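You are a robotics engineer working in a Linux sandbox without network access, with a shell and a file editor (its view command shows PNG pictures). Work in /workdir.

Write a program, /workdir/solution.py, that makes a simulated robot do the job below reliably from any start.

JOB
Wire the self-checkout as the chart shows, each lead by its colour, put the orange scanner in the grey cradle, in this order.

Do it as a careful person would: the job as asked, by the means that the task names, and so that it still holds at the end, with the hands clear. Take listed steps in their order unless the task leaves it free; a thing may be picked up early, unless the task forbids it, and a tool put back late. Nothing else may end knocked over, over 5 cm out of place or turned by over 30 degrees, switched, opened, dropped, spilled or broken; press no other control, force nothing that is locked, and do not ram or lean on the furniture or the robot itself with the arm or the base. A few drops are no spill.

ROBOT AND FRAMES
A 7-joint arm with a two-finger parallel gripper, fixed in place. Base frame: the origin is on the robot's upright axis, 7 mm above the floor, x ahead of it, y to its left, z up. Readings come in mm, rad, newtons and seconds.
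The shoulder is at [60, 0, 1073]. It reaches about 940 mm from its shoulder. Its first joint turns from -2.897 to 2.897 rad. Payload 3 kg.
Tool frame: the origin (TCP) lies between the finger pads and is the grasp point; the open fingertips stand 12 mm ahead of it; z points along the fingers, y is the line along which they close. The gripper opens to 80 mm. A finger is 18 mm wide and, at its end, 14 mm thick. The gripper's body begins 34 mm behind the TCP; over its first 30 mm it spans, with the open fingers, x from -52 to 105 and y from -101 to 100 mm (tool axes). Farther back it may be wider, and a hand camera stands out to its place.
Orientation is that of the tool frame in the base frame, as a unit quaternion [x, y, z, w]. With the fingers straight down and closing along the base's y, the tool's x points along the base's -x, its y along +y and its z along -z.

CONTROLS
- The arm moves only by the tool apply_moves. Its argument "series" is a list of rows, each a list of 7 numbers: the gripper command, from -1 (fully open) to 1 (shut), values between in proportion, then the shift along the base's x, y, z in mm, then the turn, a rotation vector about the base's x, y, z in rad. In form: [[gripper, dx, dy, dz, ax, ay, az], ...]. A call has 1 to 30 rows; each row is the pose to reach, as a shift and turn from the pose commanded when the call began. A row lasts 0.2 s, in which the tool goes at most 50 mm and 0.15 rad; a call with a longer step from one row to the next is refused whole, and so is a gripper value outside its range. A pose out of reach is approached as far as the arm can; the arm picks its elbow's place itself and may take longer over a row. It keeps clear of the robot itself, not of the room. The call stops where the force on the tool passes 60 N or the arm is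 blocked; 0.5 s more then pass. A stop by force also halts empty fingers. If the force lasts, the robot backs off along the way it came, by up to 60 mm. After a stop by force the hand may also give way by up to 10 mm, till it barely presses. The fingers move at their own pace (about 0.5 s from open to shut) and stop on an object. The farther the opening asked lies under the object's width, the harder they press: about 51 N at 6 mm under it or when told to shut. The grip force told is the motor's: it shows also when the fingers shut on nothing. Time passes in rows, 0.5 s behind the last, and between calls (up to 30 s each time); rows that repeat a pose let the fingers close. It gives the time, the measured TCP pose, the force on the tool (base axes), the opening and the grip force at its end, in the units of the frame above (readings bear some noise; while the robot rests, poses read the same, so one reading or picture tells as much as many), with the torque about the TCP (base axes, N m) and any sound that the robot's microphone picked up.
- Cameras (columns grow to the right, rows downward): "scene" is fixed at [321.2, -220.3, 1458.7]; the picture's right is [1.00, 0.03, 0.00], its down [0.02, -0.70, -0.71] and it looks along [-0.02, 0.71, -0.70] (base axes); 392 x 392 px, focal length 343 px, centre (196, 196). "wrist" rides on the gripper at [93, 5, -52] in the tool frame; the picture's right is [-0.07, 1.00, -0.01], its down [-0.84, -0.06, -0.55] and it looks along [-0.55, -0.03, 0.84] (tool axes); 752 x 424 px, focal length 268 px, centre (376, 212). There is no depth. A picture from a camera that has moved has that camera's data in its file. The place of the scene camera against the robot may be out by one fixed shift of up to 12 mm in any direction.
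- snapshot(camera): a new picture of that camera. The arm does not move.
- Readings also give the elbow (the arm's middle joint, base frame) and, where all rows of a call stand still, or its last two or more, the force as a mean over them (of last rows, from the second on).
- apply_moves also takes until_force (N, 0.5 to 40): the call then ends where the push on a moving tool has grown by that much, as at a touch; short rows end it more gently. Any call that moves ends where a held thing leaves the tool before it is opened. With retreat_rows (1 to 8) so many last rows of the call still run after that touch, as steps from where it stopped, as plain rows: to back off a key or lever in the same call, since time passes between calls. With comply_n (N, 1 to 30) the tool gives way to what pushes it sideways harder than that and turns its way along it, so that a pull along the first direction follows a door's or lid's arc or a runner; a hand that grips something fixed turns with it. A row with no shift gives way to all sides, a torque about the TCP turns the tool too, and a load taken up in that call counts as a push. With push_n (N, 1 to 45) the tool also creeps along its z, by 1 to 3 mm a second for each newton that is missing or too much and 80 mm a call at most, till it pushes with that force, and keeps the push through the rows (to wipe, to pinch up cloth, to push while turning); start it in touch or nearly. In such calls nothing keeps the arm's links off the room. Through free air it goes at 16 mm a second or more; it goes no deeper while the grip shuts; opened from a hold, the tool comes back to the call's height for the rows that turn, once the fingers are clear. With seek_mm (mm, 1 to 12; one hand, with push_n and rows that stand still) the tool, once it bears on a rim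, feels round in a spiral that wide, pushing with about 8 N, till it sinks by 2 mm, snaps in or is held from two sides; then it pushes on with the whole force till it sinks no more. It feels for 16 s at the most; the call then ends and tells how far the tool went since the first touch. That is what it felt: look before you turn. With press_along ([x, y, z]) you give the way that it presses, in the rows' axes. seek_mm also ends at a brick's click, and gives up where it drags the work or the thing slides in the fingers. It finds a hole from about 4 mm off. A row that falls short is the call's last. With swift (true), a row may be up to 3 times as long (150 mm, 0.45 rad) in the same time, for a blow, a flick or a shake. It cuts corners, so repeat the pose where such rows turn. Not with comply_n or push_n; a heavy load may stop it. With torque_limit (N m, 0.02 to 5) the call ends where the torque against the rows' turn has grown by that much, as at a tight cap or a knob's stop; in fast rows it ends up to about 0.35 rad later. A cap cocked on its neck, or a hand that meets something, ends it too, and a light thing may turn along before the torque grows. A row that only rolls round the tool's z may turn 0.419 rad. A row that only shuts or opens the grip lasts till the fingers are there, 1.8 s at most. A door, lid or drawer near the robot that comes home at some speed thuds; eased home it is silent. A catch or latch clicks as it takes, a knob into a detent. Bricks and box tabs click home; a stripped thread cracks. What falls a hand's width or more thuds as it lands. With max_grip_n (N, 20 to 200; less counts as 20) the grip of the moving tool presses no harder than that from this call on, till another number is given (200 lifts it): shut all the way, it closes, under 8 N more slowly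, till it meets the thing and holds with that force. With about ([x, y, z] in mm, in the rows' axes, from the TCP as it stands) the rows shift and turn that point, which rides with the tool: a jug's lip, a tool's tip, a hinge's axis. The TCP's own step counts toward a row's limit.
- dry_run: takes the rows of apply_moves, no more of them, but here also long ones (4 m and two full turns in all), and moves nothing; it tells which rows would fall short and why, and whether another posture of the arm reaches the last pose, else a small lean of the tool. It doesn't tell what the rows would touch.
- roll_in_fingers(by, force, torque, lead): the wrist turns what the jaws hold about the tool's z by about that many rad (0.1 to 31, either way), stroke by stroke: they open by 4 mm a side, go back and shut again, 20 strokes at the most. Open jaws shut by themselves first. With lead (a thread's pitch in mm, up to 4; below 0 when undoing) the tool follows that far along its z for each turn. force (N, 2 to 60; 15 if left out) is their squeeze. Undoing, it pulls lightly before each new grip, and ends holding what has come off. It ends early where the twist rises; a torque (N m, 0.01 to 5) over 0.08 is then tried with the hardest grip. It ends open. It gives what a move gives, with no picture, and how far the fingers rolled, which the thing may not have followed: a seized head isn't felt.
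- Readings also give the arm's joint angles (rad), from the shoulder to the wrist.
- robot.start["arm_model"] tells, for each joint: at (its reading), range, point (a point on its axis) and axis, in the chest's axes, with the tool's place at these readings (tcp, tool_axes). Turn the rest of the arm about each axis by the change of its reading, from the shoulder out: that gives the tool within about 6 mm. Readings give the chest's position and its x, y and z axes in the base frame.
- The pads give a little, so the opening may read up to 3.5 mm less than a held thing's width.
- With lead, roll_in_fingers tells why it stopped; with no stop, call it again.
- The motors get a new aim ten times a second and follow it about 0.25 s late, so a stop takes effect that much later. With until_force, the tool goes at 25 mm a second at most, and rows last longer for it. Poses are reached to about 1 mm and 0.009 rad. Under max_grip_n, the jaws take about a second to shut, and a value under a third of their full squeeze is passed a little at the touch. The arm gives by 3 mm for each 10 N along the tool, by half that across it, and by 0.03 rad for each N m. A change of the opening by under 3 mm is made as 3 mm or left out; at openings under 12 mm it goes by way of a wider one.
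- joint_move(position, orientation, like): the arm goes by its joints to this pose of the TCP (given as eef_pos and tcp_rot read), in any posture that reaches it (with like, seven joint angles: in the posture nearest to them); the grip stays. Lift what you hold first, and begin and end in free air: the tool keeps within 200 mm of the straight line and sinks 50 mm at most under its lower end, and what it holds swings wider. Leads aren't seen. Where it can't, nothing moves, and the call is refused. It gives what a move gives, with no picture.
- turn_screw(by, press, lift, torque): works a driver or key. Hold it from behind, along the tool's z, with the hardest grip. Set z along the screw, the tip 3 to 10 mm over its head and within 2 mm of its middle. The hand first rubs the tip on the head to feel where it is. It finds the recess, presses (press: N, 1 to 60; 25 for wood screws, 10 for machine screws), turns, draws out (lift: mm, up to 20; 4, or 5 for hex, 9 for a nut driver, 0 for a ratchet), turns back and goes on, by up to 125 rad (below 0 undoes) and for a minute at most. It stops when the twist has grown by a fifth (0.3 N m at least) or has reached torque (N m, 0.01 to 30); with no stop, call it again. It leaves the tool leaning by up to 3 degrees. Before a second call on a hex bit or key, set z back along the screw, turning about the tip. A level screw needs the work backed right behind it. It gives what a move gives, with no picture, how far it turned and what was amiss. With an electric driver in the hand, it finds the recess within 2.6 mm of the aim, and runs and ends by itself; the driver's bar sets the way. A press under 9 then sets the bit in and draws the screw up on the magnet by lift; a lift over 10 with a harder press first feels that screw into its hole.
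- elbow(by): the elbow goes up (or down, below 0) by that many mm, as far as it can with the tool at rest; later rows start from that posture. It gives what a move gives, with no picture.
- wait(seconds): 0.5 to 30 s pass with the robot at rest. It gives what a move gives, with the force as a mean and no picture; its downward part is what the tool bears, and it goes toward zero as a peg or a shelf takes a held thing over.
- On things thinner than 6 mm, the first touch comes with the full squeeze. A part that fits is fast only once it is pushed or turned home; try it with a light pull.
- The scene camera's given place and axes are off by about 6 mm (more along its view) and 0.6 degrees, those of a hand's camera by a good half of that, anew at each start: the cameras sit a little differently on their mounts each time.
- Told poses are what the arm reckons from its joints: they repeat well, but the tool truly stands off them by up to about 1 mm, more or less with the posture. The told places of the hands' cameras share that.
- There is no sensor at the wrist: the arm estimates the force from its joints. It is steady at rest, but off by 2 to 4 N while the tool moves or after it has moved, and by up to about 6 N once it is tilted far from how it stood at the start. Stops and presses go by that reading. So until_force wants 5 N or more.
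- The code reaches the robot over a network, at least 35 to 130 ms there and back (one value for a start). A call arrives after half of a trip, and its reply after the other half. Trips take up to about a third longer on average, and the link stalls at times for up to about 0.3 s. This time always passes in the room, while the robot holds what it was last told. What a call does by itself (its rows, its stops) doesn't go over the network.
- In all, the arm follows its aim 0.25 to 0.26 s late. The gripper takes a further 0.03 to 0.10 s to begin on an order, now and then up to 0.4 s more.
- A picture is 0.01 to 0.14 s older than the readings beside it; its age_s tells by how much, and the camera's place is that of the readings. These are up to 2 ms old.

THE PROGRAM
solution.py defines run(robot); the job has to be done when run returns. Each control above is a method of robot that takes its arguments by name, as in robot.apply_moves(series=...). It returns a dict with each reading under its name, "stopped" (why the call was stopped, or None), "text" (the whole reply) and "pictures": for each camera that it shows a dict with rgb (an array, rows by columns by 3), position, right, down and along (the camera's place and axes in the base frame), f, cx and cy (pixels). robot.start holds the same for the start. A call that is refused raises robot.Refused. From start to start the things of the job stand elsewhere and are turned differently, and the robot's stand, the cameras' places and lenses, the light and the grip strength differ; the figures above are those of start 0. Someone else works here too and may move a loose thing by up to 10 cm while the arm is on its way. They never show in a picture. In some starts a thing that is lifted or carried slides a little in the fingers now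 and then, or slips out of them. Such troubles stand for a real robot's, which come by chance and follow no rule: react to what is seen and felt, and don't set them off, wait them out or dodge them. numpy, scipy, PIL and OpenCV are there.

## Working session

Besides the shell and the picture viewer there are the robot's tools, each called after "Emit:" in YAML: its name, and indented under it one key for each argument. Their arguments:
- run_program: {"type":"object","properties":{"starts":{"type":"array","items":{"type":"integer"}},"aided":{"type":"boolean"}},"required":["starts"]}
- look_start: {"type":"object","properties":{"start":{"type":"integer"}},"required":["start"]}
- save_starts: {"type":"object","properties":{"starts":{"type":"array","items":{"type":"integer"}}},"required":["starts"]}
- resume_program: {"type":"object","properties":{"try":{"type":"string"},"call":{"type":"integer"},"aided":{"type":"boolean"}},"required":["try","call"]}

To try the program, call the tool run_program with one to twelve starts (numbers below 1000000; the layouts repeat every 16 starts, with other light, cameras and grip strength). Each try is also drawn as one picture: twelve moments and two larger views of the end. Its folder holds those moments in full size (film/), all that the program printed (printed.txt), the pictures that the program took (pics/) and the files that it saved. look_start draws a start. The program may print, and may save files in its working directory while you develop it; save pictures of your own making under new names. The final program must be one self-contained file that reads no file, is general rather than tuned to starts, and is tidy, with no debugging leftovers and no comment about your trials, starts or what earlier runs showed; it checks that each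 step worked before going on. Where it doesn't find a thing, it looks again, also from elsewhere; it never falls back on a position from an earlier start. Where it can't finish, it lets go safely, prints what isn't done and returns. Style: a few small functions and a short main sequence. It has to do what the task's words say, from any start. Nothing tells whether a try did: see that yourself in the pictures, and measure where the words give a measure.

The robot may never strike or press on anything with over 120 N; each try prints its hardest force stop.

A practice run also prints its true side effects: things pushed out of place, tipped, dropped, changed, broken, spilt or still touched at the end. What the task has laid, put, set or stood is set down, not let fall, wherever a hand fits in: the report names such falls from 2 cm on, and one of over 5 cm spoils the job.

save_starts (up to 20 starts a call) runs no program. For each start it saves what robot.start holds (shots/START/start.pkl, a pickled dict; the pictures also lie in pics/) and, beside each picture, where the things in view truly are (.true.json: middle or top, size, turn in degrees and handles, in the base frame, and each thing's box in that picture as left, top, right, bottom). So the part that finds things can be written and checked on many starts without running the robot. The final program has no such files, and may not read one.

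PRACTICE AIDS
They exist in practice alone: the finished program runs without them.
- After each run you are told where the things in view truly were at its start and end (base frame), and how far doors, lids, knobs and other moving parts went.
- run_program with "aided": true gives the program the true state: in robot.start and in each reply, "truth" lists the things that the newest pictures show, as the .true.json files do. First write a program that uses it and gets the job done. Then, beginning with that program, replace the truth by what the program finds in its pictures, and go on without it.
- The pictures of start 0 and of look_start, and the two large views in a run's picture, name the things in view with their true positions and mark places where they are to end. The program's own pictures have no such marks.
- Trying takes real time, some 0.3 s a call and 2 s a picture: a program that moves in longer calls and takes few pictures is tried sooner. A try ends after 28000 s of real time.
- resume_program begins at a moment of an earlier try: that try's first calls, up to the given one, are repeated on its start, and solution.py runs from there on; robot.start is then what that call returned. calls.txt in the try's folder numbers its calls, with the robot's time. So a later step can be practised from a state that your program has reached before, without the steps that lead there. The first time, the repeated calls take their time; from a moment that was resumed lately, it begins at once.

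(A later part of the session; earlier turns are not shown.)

View /workdir/v/b.png

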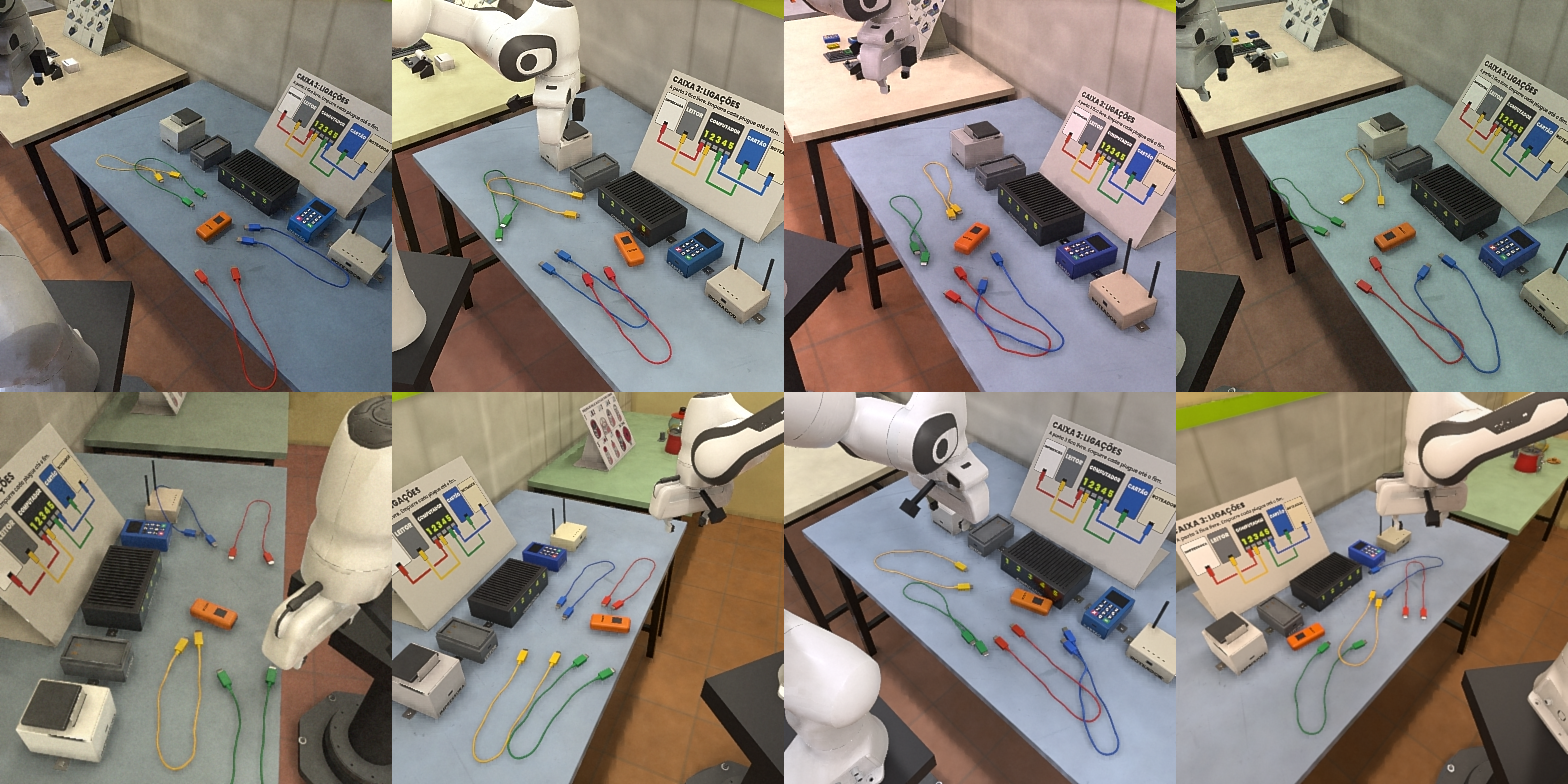

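```bash
cd /workdir && rm -f resume.txt && ls && wc -l src/* && cat src/a_base.py src/b_arm.py
```

```text
data.py
dev.py
e1.py
e2.py
ed.py
kept.py
kin.py
lg
lib.py
mk
mos.py
off.py
ov.py
pf.py
pics
pv.py
runs
seg
shots
sm
solution.py
src
src_v1
src_v2
start0
t1.py
t10.py
t11.py
t12.py
t13.py
t2.py
t3.py
t4.py
t5.py
t6.py
t7.py
t8.py
t9.py
tv.py
v
   70 src/a_base.py
  170 src/b_arm.py
  137 src/c_survey.py
  135 src/d_see.py
   67 src/dev_log.py
  191 src/e_bench.py
  178 src/f_plan.py
  383 src/g_act.py
   21 src/x1.py
   35 src/x2.py
   21 src/x3.py
   51 src/x4.py
 1459 total
"""Wire the self-checkout as its chart shows, then put the scanner in its cradle.

Lengths are in mm, angles in rad. The "bench" frame has its origin on the table
under the computer's middle socket, x along the row of devices to the right,
y into the sockets and z up.
"""
from collections import Counter, namedtuple
from functools import cache
from itertools import combinations, groupby, pairwise, product

import cv2
import numpy as np
from scipy import ndimage
from scipy.optimize import least_squares
from scipy.spatial.transform import Rotation

X, Y, Z = np.eye(3)
DEG = np.pi / 180


class Trouble(Exception):
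    """A step did not work."""


# ---------------------------------------------------------------- poses

def turn(vector):
    return cv2.Rodrigues(np.asarray(vector, float))[0]


def rotvec(matrix):
    return Rotation.from_matrix(matrix).as_rotvec()


def norm(vector):
    return np.linalg.norm(vector, axis=-1)


def heading(vector):
    return np.arctan2(vector[1], vector[0])


def wrap(angle):
    return (angle + np.pi) % (2 * np.pi) - np.pi


class Pose:
    """A rigid placement; calling it carries points into the outer frame."""

    def __init__(self, p=(0, 0, 0), R=np.eye(3)):
        self.p, self.R = np.array(p, float), np.array(R, float)

    def __call__(self, points):
        return np.asarray(points) @ self.R.T + self.p

    def __matmul__(self, other):
        return Pose(self(other.p), self.R @ other.R)

    def inv(self):
        return Pose(-self.p @ self.R, self.R.T)

    def shifted(self, by):
        return Pose(self.p + by, self.R)


def hand(yaw, tilt=0.0, lean=0.0):
    """Tool axes, fingers down: the camera's side faces yaw and the fingers tilt that way."""
    return turn(yaw * Z) @ turn(lean * X) @ turn(-tilt * Y) @ np.diag([1, -1, -1])


# ---------------------------------------------------------------- the arm

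class Picture:
    """A picture of the hand camera with the camera's pose."""

    def __init__(self, data, pose):
        self.rgb, self.f, self.pose = data["rgb"], data["f"], pose
        self.centre = np.array([data["cx"], data["cy"]]) - 0.5

    def pixels(self, points, pose=None):
        seen = (pose or self.pose).inv()(points)
        return seen[..., :2] / np.maximum(seen[..., 2:], 1) * self.f + self.centre

    def on_level(self, pixels, z):
        """Where the pixels' rays meet the level plane at height z."""
        flat = (np.asarray(pixels) - self.centre) / self.f
        rays = np.concatenate([flat, np.ones_like(flat[..., :1])], -1) @ self.pose.R.T
        return self.pose.p + rays * (z - self.pose.p[2]) / rays[..., 2:]

    def sample(self, image, grid, outside=0):
        """The image's values at a 2-D grid of points in space."""
        at = self.pixels(grid).astype(np.float32)
        return cv2.remap(image, at[..., 0], at[..., 1], cv2.INTER_LINEAR, borderValue=outside)


class Arm:
    """The robot, moved and read in a frame of choice (at first its base frame)."""

    def __init__(self, robot):
        self.robot, self.reading = robot, robot.start
        self.model = {key: np.array(value) for key, value in robot.start["arm_model"].items()}
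        self.chest = Pose(robot.start["chest position"], np.transpose(robot.start["chest axes"]))
        self.frame, self.camera_fix, self.opening, self.heard = Pose(), Pose(), 80, Counter()
        self.aim = self.pose
        self.mount = self.pose.inv() @ self.told_camera(robot.start["pictures"]["wrist"])

    @property
    def pose(self):
        R = Rotation.from_quat(self.reading["tcp_rot"]).as_matrix()
        return self.frame.inv() @ Pose(self.reading["eef_pos"], R)

    @property
    def commanded(self):
        return self.frame.inv() @ self.aim

    @property
    def force(self):
        return self.reading["force"] @ self.frame.R

    @property
    def width(self):
        return self.reading["grip_width"]

    @property
    def shoulder(self):
        return self.frame.inv()(self.chest(self.model["point"][0]))

    def told_camera(self, data):
        axes = np.column_stack([data["right"], data["down"], data["along"]])
        return self.frame.inv() @ Pose(data["position"], turn(rotvec(axes)))

    def look(self):
        data = self.robot.snapshot(camera="wrist")["pictures"]["wrist"]
        return Picture(data, self.told_camera(data) @ self.camera_fix)

    def aimed(self, target, R, distance):
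        """The tool pose with axes R whose camera looks at the target from that far."""
        return Pose(target - R @ self.mount(distance * Z), R)

    def kinematics(self, joints):
        """The tool's pose in the chest's frame, and its Jacobian."""
        link, points, axes = Pose(), [], []
        for angle, point, axis in zip(joints - self.model["at"], self.model["point"], self.model["axis"]):
            points.append(link(point))
            axes.append(link.R @ axis)
            R = turn(angle * axis)
            link = link @ Pose(point - R @ point, R)
        tool = link @ Pose(self.model["tcp"], self.model["tool_axes"].T)
        return tool, np.vstack([np.cross(axes, tool.p - points).T, np.transpose(axes)])

    def bearing_and_roll(self, pose):
        """About how far the first joint, and the last from the middle of its range, turn for the pose."""
        goal = self.chest.inv() @ self.frame @ pose
        bearing = heading(goal.p - self.model["point"][0])
        return bearing, wrap(bearing - heading(-goal.R[:, 0]) - self.model["range"][6].mean())

    def swing(self, start, goal):
        """The turn about the vertical between two poses, the way round that the wrist can go."""
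        bearing, roll = np.subtract(self.bearing_and_roll(goal), self.bearing_and_roll(start))
        return bearing - roll

    def posture(self, pose, margin=0.12):
        """Joint angles for the pose, elbow up and clear of the joints' ends, or None."""
        goal = self.chest.inv() @ self.frame @ pose
        low, high = (self.model["range"] + [margin, -margin]).T
        low[3] = 0.6
        bearing, roll = self.bearing_and_roll(pose)
        liked = np.clip([bearing, 0.6, 0, 2.1, 0, 0.4, roll + (low[6] + high[6]) / 2], low + 0.2, high - 0.2)
        weight, ease = np.repeat([1, 200], 3), np.array([0.3, 0.1, 1, 0.1, 0.5, 0.1, 0.3])

        def misfit(joints):
            tool = self.kinematics(joints)[0]
            return weight * np.r_[tool.p - goal.p, rotvec(tool.R @ goal.R.T)]

        fit = least_squares(
            lambda q: np.r_[misfit(q), ease * (q - liked)], liked,
            lambda q: np.vstack([weight[:, None] * self.kinematics(q)[1], np.diag(ease)]),
            bounds=(low, high), max_nfev=60, ftol=1e-3)
        return fit.x if norm(misfit(fit.x)) < 0.5 else None

    def reaches(self, *poses):
        return all(self.posture(pose) is not None for pose in poses)

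    def call(self, control, path, **arguments):
        """Run a control along the path and note the pose it leaves commanded; tells whether it got to the end."""
        try:
            self.reading = control(**arguments)
        except self.robot.Refused as refusal:
            raise Trouble(f"a move was refused ({refusal})")
        text = self.reading["text"]
        self.heard.update(text.partition("heard:")[2].partition("\n")[0].replace(",", " ").split())
        arrived = not self.reading["stopped"] and "out of reach" not in text
        self.aim = path[-1] if arrived else self.frame @ self.pose
        if "on the row's line" in text:
            line = [Pose(p, last.R) for first, last in pairwise(path) for p in np.linspace(first.p, last.p, 20)]
            self.aim = min(line, key=lambda pose: norm(pose.p - self.aim.p))
        return arrived

    def travel(self, pose):
        """Go through free air by the joints, into an easy posture; where they find no way, go straight."""
        joints, goal, start = self.posture(pose), self.frame @ pose, self.pose
        if joints is None:
            raise Trouble("a pose is out of reach")
        try:
            arrived = self.call(self.robot.joint_move, [goal], position=goal.p.tolist(), like=joints.tolist(),
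                                orientation=Rotation.from_matrix(goal.R).as_quat().tolist())
        except Trouble:
            arrived = self.move(Pose((start.p + pose.p) / 2, turn(self.swing(start, pose) / 2 * Z) @ start.R), pose)
        if not arrived:
            raise Trouble("the arm was stopped on its way")
        if norm(self.pose.p - pose.p) > 1.5:
            print("   OFF", self.pose.p - pose.p, rotvec(self.pose.R @ pose.R.T) / DEG)  # DEV
            self.move(pose)

    def move(self, *poses, step=40, rest=0, **options):
        """Go straight from pose to pose, by at most step a row; tells whether it ran to the end."""
        path = [self.aim]
        for pose in poses:
            last, goal = path[-1], self.frame @ pose
            shift, swing = goal.p - last.p, rotvec(goal.R @ last.R.T)
            count = int(max(norm(shift) / step, norm(swing) / 0.13)) + 1
            path += [Pose(last.p + part * shift, turn(part * swing) @ last.R) for part in np.arange(1, count + 1) / count]
        path += path[-1:] * rest
        for first in range(0, len(path) - 1, 30):
            start, *stretch = path[first:first + 31]
            rows = [[1 - self.opening / 40, *(pose.p - start.p), *rotvec(pose.R @ start.R.T)] for pose in stretch]
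            if not self.call(self.robot.apply_moves, [start, *stretch], series=np.array(rows).tolist(), **options):
                return False
        return True

    def go(self, *poses, **options):
        """A move that has to run to its end."""
        if not self.move(*poses, **options):
            raise Trouble(f"a move ended early ({self.reading['stopped']})")

    def grip(self, opening, **options):
        self.opening = opening
        return self.move(self.commanded, **options)
```

```bash
cd /workdir && cat src/g_act.py
```

```text
# ---------------------------------------------------------------- handling

def raised(pose, height=HOVER):
    return pose.shifted(max(height - pose.p[2], 0) * Z)


def lower(arm, pose, allowed):
    """Go down to the pose by feel; the fingers may bear on something up to so far above it."""
    arm.go(pose.shifted(26 * Z))
    if not arm.move(pose, step=3, until_force=7) and arm.pose.p[2] - pose.p[2] > allowed:
        raise Trouble("the fingers came down on something")


def let_go(arm, opening):
    arm.grip(opening)
    arm.move(arm.pose.shifted(30 * Z), raised(arm.pose.shifted(40 * Z)), step=20)


def shove(arm, start, end):
    arm.grip(0)
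    arm.travel(raised(start))
    lower(arm, start, 6)
    arm.move(arm.pose.shifted(end.p - start.p), step=5, until_force=12)
    arm.go(arm.pose.shifted((start.p - end.p) * 4 / norm(start.p - end.p)), raised(arm.pose), step=25)


def drag(arm, start, end):
    """Pinch a cable, lift it over what lies about, and lay it down elsewhere."""
    arm.grip(PINCH)
    arm.travel(raised(start))
    lower(arm, start, 2.5)
    arm.grip(0)
    if not 1 < arm.width < 7:
        arm.grip(PINCH)
        raise Trouble("the fingers did not shut on the cable alone")
    shift = end.p - start.p
    lift, inward = (24 + norm(shift) ** 2 / 800) * Z, max(shift[1], 0) * Y
    if not arm.move(start.shifted(0.3 * shift + 0.6 * inward + lift), end.shifted(lift), step=5, until_force=12):
        raise Trouble("the lead is caught")
    arm.move(end.shifted(3 * Z), step=5, until_force=7)
    let_go(arm, PINCH)


def set_down(arm, place):
    """Lower what is held till it stands and let it go; tells whether the tool got down to the place."""
    if arm.move(place.shifted(16 * Z), step=5, until_force=9):
        arm.move(place.shifted(-9 * Z), step=2, until_force=6)
    print("SETDOWN", arm.pose.p - place.p)  # DEV
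    above = arm.pose.p[2] - place.p[2]
    let_go(arm, max(arm.width + 10, 32))
    return above < 4.5


def lay_at(arm, spot, swing=0):
    """Put what is held down at the spot or as near as its cable lets it, turned by as much of the swing as can be."""
    start = raised(arm.pose, 65)
    ends = [Pose([*spot[:2], start.p[2]], turn(part * swing * Z) @ start.R) for part in (1, 0.75, 0.5, 0)]
    arm.move(start, next((end for end in ends if workable(arm, start, end)), ends[-1]), step=10, until_force=10)
    set_down(arm, tips_at(arm.pose.p, 6, arm.pose.R))


def grasp(bench, colour, thing, hold):
    """From above the thing, go down and shut the fingers on it, gently at first."""
    arm = bench.arm
    lower(arm, thing @ hold.tool.shifted(hold.entry * X), 1.5)
    if hold.entry:
        arm.go(thing @ hold.tool, step=3, until_force=8)
    shut = arm.grip(0, max_grip_n=20)
    _, flat, on_its_side = abs(arm.width + 0.9 - 2 * HALF[colour]) < 1.2
    if shut and flat and arm.grip(arm.width + 4, max_grip_n=200) and arm.grip(0):
        return
    print("WIDTH", arm.width * 10)  # DEV
    if on_its_side and bench.filled(colour):
        # Stretched out from its plugged end, the cable loses the twist that holds the plug on its side.
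        x = bench.sockets[bench.filled(colour)[0]][0]
        lay_at(arm, [x - 495 * np.sign(x), -185], wrap(heading(-x * X) - heading(thing.R[:, 0])))
    arm.grip(max(arm.opening, hold.opening), max_grip_n=200)
    raise Trouble(f"the fingers did not shut squarely on the {colour} thing")


def pick(bench, colour, thing, hold):
    """Take the thing, after a last look at it, and lift it a little."""
    arm = bench.arm
    bench.touched.append(thing.p)
    arm.grip(hold.opening)
    arm.travel(raised(thing @ hold.tool))
    view = bench.view()
    seen, score = view.fit(colour, thing)
    moved = thing.inv()(seen.p)
    dev_truth(arm, "hover", colour, seen, score)  # DEV
    dev_keep(arm, view, "hover", colour, seen)  # DEV
    if score < SURE or norm(moved) > 9:
        raise Trouble(f"the {colour} thing is no longer where it was seen")
    seen = seen @ Pose(-moved * X)  # along the slanting view, the look from above is the better
    grasp(bench, colour, seen, hold)
    for draw in hold.draws:
        arm.move(seen @ hold.tool.shifted(draw * X + 3 * Z), step=5, until_force=10)
    arm.go(arm.pose.shifted(35 * Z), step=12)
    if arm.width < 8:
        raise Trouble(f"the {colour} thing has slipped out")


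def carry(arm, goal, height):
    """Bring what is held to the goal at that height, turning it late and in front of the devices."""
    start = arm.pose
    first, last = (np.array([pose.p[0], min(pose.p[1], -85), height]) for pose in (start, goal))
    swing = arm.swing(start, goal)
    tilt = rotvec((turn(swing * Z) @ start.R).T @ goal.R)
    path = [Pose(first + gone * (last - first), turn(turned * swing * Z) @ start.R @ turn(gone * tilt))
            for gone, turned in ((0, 0), (0.5, 0.25), (0.85, 0.6), (1, 1))]
    if not arm.move(*path, goal, step=20):
        if arm.reading["stopped"]:
            raise Trouble(f"the carrying was {arm.reading['stopped']}")
        arm.travel(goal)
    if arm.width < 8:
        raise Trouble("the thing has slipped out")


def held_now(bench, colour, tool):
    """The tool's pose on the held thing, which may have slid; the surer the camera is of that, the more it counts."""
    arm, view, sharp = bench.arm, bench.view(), colour != SCANNER
    expected = arm.pose @ tool.inv()
    unmoved = view.fit(colour, expected, (0.7, 0.6, 0.5, 0.01, 0.015, 0.01), sharp)[1]
    seen, score = view.fit(colour, expected, (6, 0.6, 3, 0.01, 0.15 if sharp else 0.05, 0.01), sharp)
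    dev_truth(arm, "expected", colour, expected, unmoved)  # DEV
    dev_truth(arm, "held", colour, seen, score)  # DEV
    dev_keep(arm, view, "held", colour, expected)  # DEV
    if score < SURE:
        raise Trouble(f"the {colour} thing sits badly in the fingers")
    slid, trust = expected.inv() @ seen, np.interp(score - unmoved, (0.02, 0.18), (0, 1))
    if trust > 0.3: print("SLID", slid.p * trust, rotvec(slid.R)[1] / DEG * trust)  # DEV
    return Pose(trust * slid.p * [1, 0, 1], turn(trust * rotvec(slid.R) * Y)).inv() @ tool


def free_hand(bench):
    """After trouble: put down what is still held and lift the hand."""
    arm = bench.arm
    if arm.opening == 0 and arm.width > 8:
        kind, wish = SCANNER if arm.width > 30 else LEADS[0], [0.8 * arm.pose.p[0], -130]
        lay_at(arm, bench.overview.free_spot(kind, wish, heading(arm.pose.R[:, 0])).p)
    elif arm.opening == 0 and arm.width > 1:
        arm.grip(PINCH)
    arm.move(raised(arm.pose), step=20)


# ---------------------------------------------------------------- the leads

SAG = 0.3  # the arm sinks by this part of what it gives under a level push


def press(arm, force, limit=-12):
    """Push toward the sockets bit by bit till a plug snaps, the force is reached or y is at the limit; then ease off."""
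    while not arm.heard["snap"] and -arm.force[1] < force and arm.pose.p[1] < limit:
        if not arm.move(arm.commanded.shifted(np.clip((force + arm.force[1]) / 3.5, 2, 7) * (Y + SAG * Z)), step=2):
            break
    arm.move(arm.pose)


def push_in(arm, colour, home):
    """Push the held plug at its socket, and feel round if it meets the rim; tells whether the tip went in."""
    def entered():
        return arm.heard["snap"] or home.p[1] - arm.pose.p[1] < TIP[colour] - 3

    arm.heard["snap"] = 0
    arm.move(home, step=1.5, until_force=9)
    press(arm, 20)
    if entered() or not arm.move(arm.commanded, rest=3, push_n=12, seek_mm=4, press_along=(arm.frame.R @ Y).tolist()):
        press(arm, 30)
    print("PUSH", arm.pose.p - home.p, arm.heard["snap"])  # DEV
    return entered()


def press_from_behind(arm):
    """Press a plug home that sticks in its socket, with the fingers astride its cable, where they cannot slide."""
    beside, opening = tips_at(arm.pose.p, SOCKET_HEIGHT - 10, hand(heading(arm.pose.R[:, 0]))), arm.opening
    arm.go(arm.pose.shifted(-20 * Y), beside.shifted(-38 * Y), step=10)
    arm.grip(10)
    arm.move(beside.shifted(-12 * Y), step=3, until_force=12)
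    press(arm, 49, beside.p[1] - 8)
    print("ROCK", arm.pose.p - beside.p, arm.heard["snap"])  # DEV
    arm.move(arm.pose.shifted(-3 * Y))
    arm.grip(opening)


def plug_in(bench, colour, planned, socket):
    """Bring the held plug to the socket and push till it snaps in; if it does not, draw it out and try once more."""
    arm, seat, opening = bench.arm, bench.seat(socket), 2 * HALF[colour][1] + 5
    before = (seat @ planned).shifted(30 * Z - 40 * Y)
    carry(arm, before, min(80 + 0.15 * norm(seat.p - arm.pose.p), 140))
    for _ in range(2):
        home = seat @ held_now(bench, colour, planned)
        ready = home.shifted(-(TIP[colour] + 4) * Y)
        if not fits([home.shifted(-4 * Y)], opening, bench.housings, 0):
            break
        arm.go(ready.shifted(14 * Z - 4 * Y), step=20)
        arm.go(ready, step=4, until_force=8)
        if push_in(arm, colour, home):
            arm.grip(opening)
            if not arm.heard["snap"]:
                press_from_behind(arm)
            if arm.heard["snap"]:
                bench.plugged[socket] = colour
                return let_go(arm, opening)
            arm.go((seat @ planned).shifted(-4 * Y), step=5, until_force=10)
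            arm.grip(0)
        arm.go(ready.shifted(-10 * Y), before, step=5, until_force=40)
        arm.travel(before)
    raise Trouble(f"the {colour} plug did not snap into the {socket}")


def plugs_in_turn(bench, plugs, sockets):
    """Pairs of plug and socket, those first that keep the lead from crossing itself."""
    left = sum(plug.R[:, 1] for plug in plugs)
    plugs = sorted(plugs, key=lambda plug: -plug.p @ left)
    if len(plugs) == 1:
        sockets = sorted(sockets, key=lambda socket: norm(bench.sockets[socket] - plugs[0].p))
    return sorted(product(plugs, sockets), key=lambda pair: (plugs.index(pair[0]) != sockets.index(pair[1]), -pair[0].p[1]))


def lost_end(scene, colour, seat):
    """The cable from where it goes out of sight back to its socket, and a guess at its loose plug's place."""
    cable = scene.trace(colour, seat)[::-1]
    if len(cable) < 8:
        raise Trouble(f"the loose end of the {colour} lead is not found")
    onward = -Y if cable[0, 1] < scene.bench.edge + 25 else (cable[0] - cable[1]) / CABLE_STEP
    print("FETCH", len(cable), cable[0])  # DEV
    beyond = cable[0] + np.outer((3, 2, 1), onward) * CABLE_STEP
    return np.vstack([beyond, cable]), cable[0] + onward * (CABLE_LENGTH + 20 - len(cable) * CABLE_STEP)


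def endangered(scene, colour):
    """Colour and plug of each loose lead that this one's cable could push over the table's edge."""
    around = lattice(*[np.linspace(-40, 40, 41)] * 2, [0])
    return [(other, [plug]) for other in LEADS if other != colour and not scene.bench.filled(other)
            for plug in scene.things[other]
            if plug.p[1] < scene.bench.edge + 60 and scene.cover(scene.masks[colour], plug(around), 0) > 0.01]


def tow(bench, colour, plugs):
    """Take a lead by its cable and tow one of these plugs, or else its unseen loose end, into the open."""
    marks = plugs or [bench.seat(socket) for socket in bench.filled(colour)]
    if not marks:
        raise Trouble(f"the {colour} lead is not found")
    bench.look_down(marks[0].p[0], -220, 310)
    scene = Scene(bench)
    colour, plugs = [*endangered(scene, colour), (colour, plugs)][0]
    ends = [(scene.trace(colour, plug), plug.p) for plug in plugs] or [lost_end(scene, colour, marks[0])]
    start, end = plan_drag(scene, colour, ends)
    bench.touched.append(start.p)
    drag(bench.arm, start, end)


def wire_step(bench, colour, tries):
    """Plug in one end of a lead or, where neither can be taken as it lies, tow one into the open."""
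    empty, close_ups = bench.empty(colour), {}
    plugs = bench.scene.things[colour][:len(empty)]
    about_to_fall = [plug for plug in plugs if plug.p[1] < bench.edge + 50 and tries < 3]
    for seen, socket in plugs_in_turn(bench, plugs, empty):
        if seen not in (about_to_fall or plugs):
            continue
        if seen not in close_ups:
            close_ups[seen] = bench.look_closer(colour, seen), bench.scene
            print("NEXT", colour, seen.p, round(heading(seen.R[:, 0]) / DEG), socket, "t", bench.arm.reading["t"])  # DEV
        plug, scene = close_ups[seen]
        if plug and (hold := plan_hold(scene, colour, plug, bench.seat(socket), tries)):
            pick(bench, colour, plug, hold)
            return plug_in(bench, colour, hold.tool, socket)
    tow(bench, colour, [plug for plug, _ in close_ups.values() if plug])


def check_plugs(bench):
    """Look at the filled sockets, and strike out those whose plug is not there."""
    for x in (-270, 0, 270):
        bench.look_down(x, -120, 200)
        view = bench.view()
        for socket, colour in list(bench.plugged.items()):
            seat = bench.seat(socket)
            if abs(seat.p[0] - x) < 135:
                seen, score = view.fit(colour, seat, (3, 1, 0, 0, 0, 0.03))
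                dev_truth(bench.arm, "check " + socket + str((seen.p - seat.p).round(1)), colour, seat, score)  # DEV
                if score < 0.3:
                    del bench.plugged[socket]


# ---------------------------------------------------------------- the scanner

def move_scanner(bench, scanner, goal, tries):
    """Lay the scanner at the goal and tell whether it sits; where it can't be taken, push it into the open."""
    arm = bench.arm
    if not scanner:
        raise Trouble("the scanner is no longer where it was seen")
    for scanner.R in sorted([scanner.R, scanner.R @ turn(np.pi * Z)], key=lambda R: -R[:, 0] @ goal.R[:, 0]):
        if hold := plan_hold(bench.scene, SCANNER, scanner, goal, tries):
            pick(bench, SCANNER, scanner, hold)
            over = (goal @ hold.tool).shifted(25 * Z)
            carry(arm, raised(over, 65).shifted(min(-90 - over.p[1], 0) * Y), max(arm.pose.p[2], 65))
            place = goal @ held_now(bench, SCANNER, hold.tool)
            arm.go(place.shifted(25 * Z + (arm.pose.p - place.p) * Y), place.shifted(25 * Z), step=20)
            return set_down(arm, place)
    start, end = plan_shove(bench.scene, scanner)
    bench.touched.append(start.p)
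    shove(arm, start, end)
    return False


def off_cradle(bench):
    """How far the scanner lies off the middle of its cradle."""
    goal = bench.cradled()
    bench.arm.travel(bench.arm.aimed(goal.p, hand(90 * DEG, 35 * DEG), 200))
    seen, score = bench.view().fit(SCANNER, goal, (6, 3, 0, 0, 0, 0.1))
    dev_truth(bench.arm, "cradled", SCANNER, seen, score)  # DEV
    print("CRADLE", (seen.p - goal.p)[:2].round(1), round(score, 2))  # DEV
    if score < SURE:
        raise Trouble("the scanner is not found")
    return seen.p - goal.p


def scanner_step(bench, tries):
    """Lay the scanner in its cradle, from the table or from where it sits askew; tells whether it is in."""
    goal = bench.cradled() @ Pose(1.5 * Z, turn(4 * DEG * X))  # the lean keeps the hand off the printer
    loose = bench.scene.things[SCANNER]
    scanner = bench.look_closer(SCANNER, loose[0]) if loose else goal.shifted(off_cradle(bench) + 2 * Z)
    return move_scanner(bench, scanner, goal, tries) and norm(off_cradle(bench)) < 7


# ---------------------------------------------------------------- the job

def undone(bench):
    """The leads that are still to be plugged in, from right to left, and then the scanner."""
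    leads = [colour for socket, colour in reversed(bench.wiring.items()) if socket.startswith("port")]
    return [colour for colour in leads if bench.empty(colour)] + [SCANNER] * (not bench.scanner_in)


def step(bench, colour, tries):
    """One step of the work on a thing; a scanner that lies before the sockets is first laid aside."""
    scene = bench.search(colour, len(bench.empty(colour)) or 1)
    in_the_way = [scanner for scanner in scene.things[SCANNER] if scanner(corners(HALF[SCANNER]))[:, 1].max() > -60]
    if colour == SCANNER:
        bench.scanner_in = scanner_step(bench, tries)
    elif in_the_way and tries < 6:
        aside = scene.free_spot(SCANNER, [0, bench.edge], 0, in_the_way[0])
        move_scanner(bench, bench.look_closer(SCANNER, in_the_way[0]), aside, tries)
    else:
        wire_step(bench, colour, tries)


def work(bench):
    """Do step after step, checking each, till all is done; a lead that resists waits till the others are in."""
    tries = Counter()
    for _ in range(70):
        todo = [colour for colour in undone(bench) if tries[colour] < 16]
        if not todo:
            return
        colour, filled = min(todo, key=lambda colour: (colour == SCANNER, tries[colour] // 10)), len(bench.plugged)
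        try:
            step(bench, colour, tries[colour] % 10)
        except Trouble as trouble:
            print("Trying again:", trouble)
            free_hand(bench)
        tries[colour] += 1
        if len(bench.plugged) > filled:
            tries[colour], bench.touched = 0, []
        if bench.arm.heard.pop("pop", 0) or filled < len(bench.plugged) == len(bench.wiring):
            check_plugs(bench)


def run(robot):
    robot = Logged(robot)  # DEV
    arm = Arm(robot)
    robot.arm = arm  # DEV
    try:
        if dev_resume(arm): return  # DEV
        bench = Bench(arm)
        dev_cal(bench)  # DEV
        bench.wiring = read_chart(bench)
        work(bench)
        bench.look_down(0, -220, 330)
        dev_end(bench, bench.wiring, bench.scanner_in)  # DEV
        for colour in undone(bench):
            print("Not done:", "the scanner is not in its cradle" if colour == SCANNER else f"the {colour} lead is not plugged in")
    except Trouble as trouble:
        print("Not done:", trouble)
        let_go(arm, 80)
```

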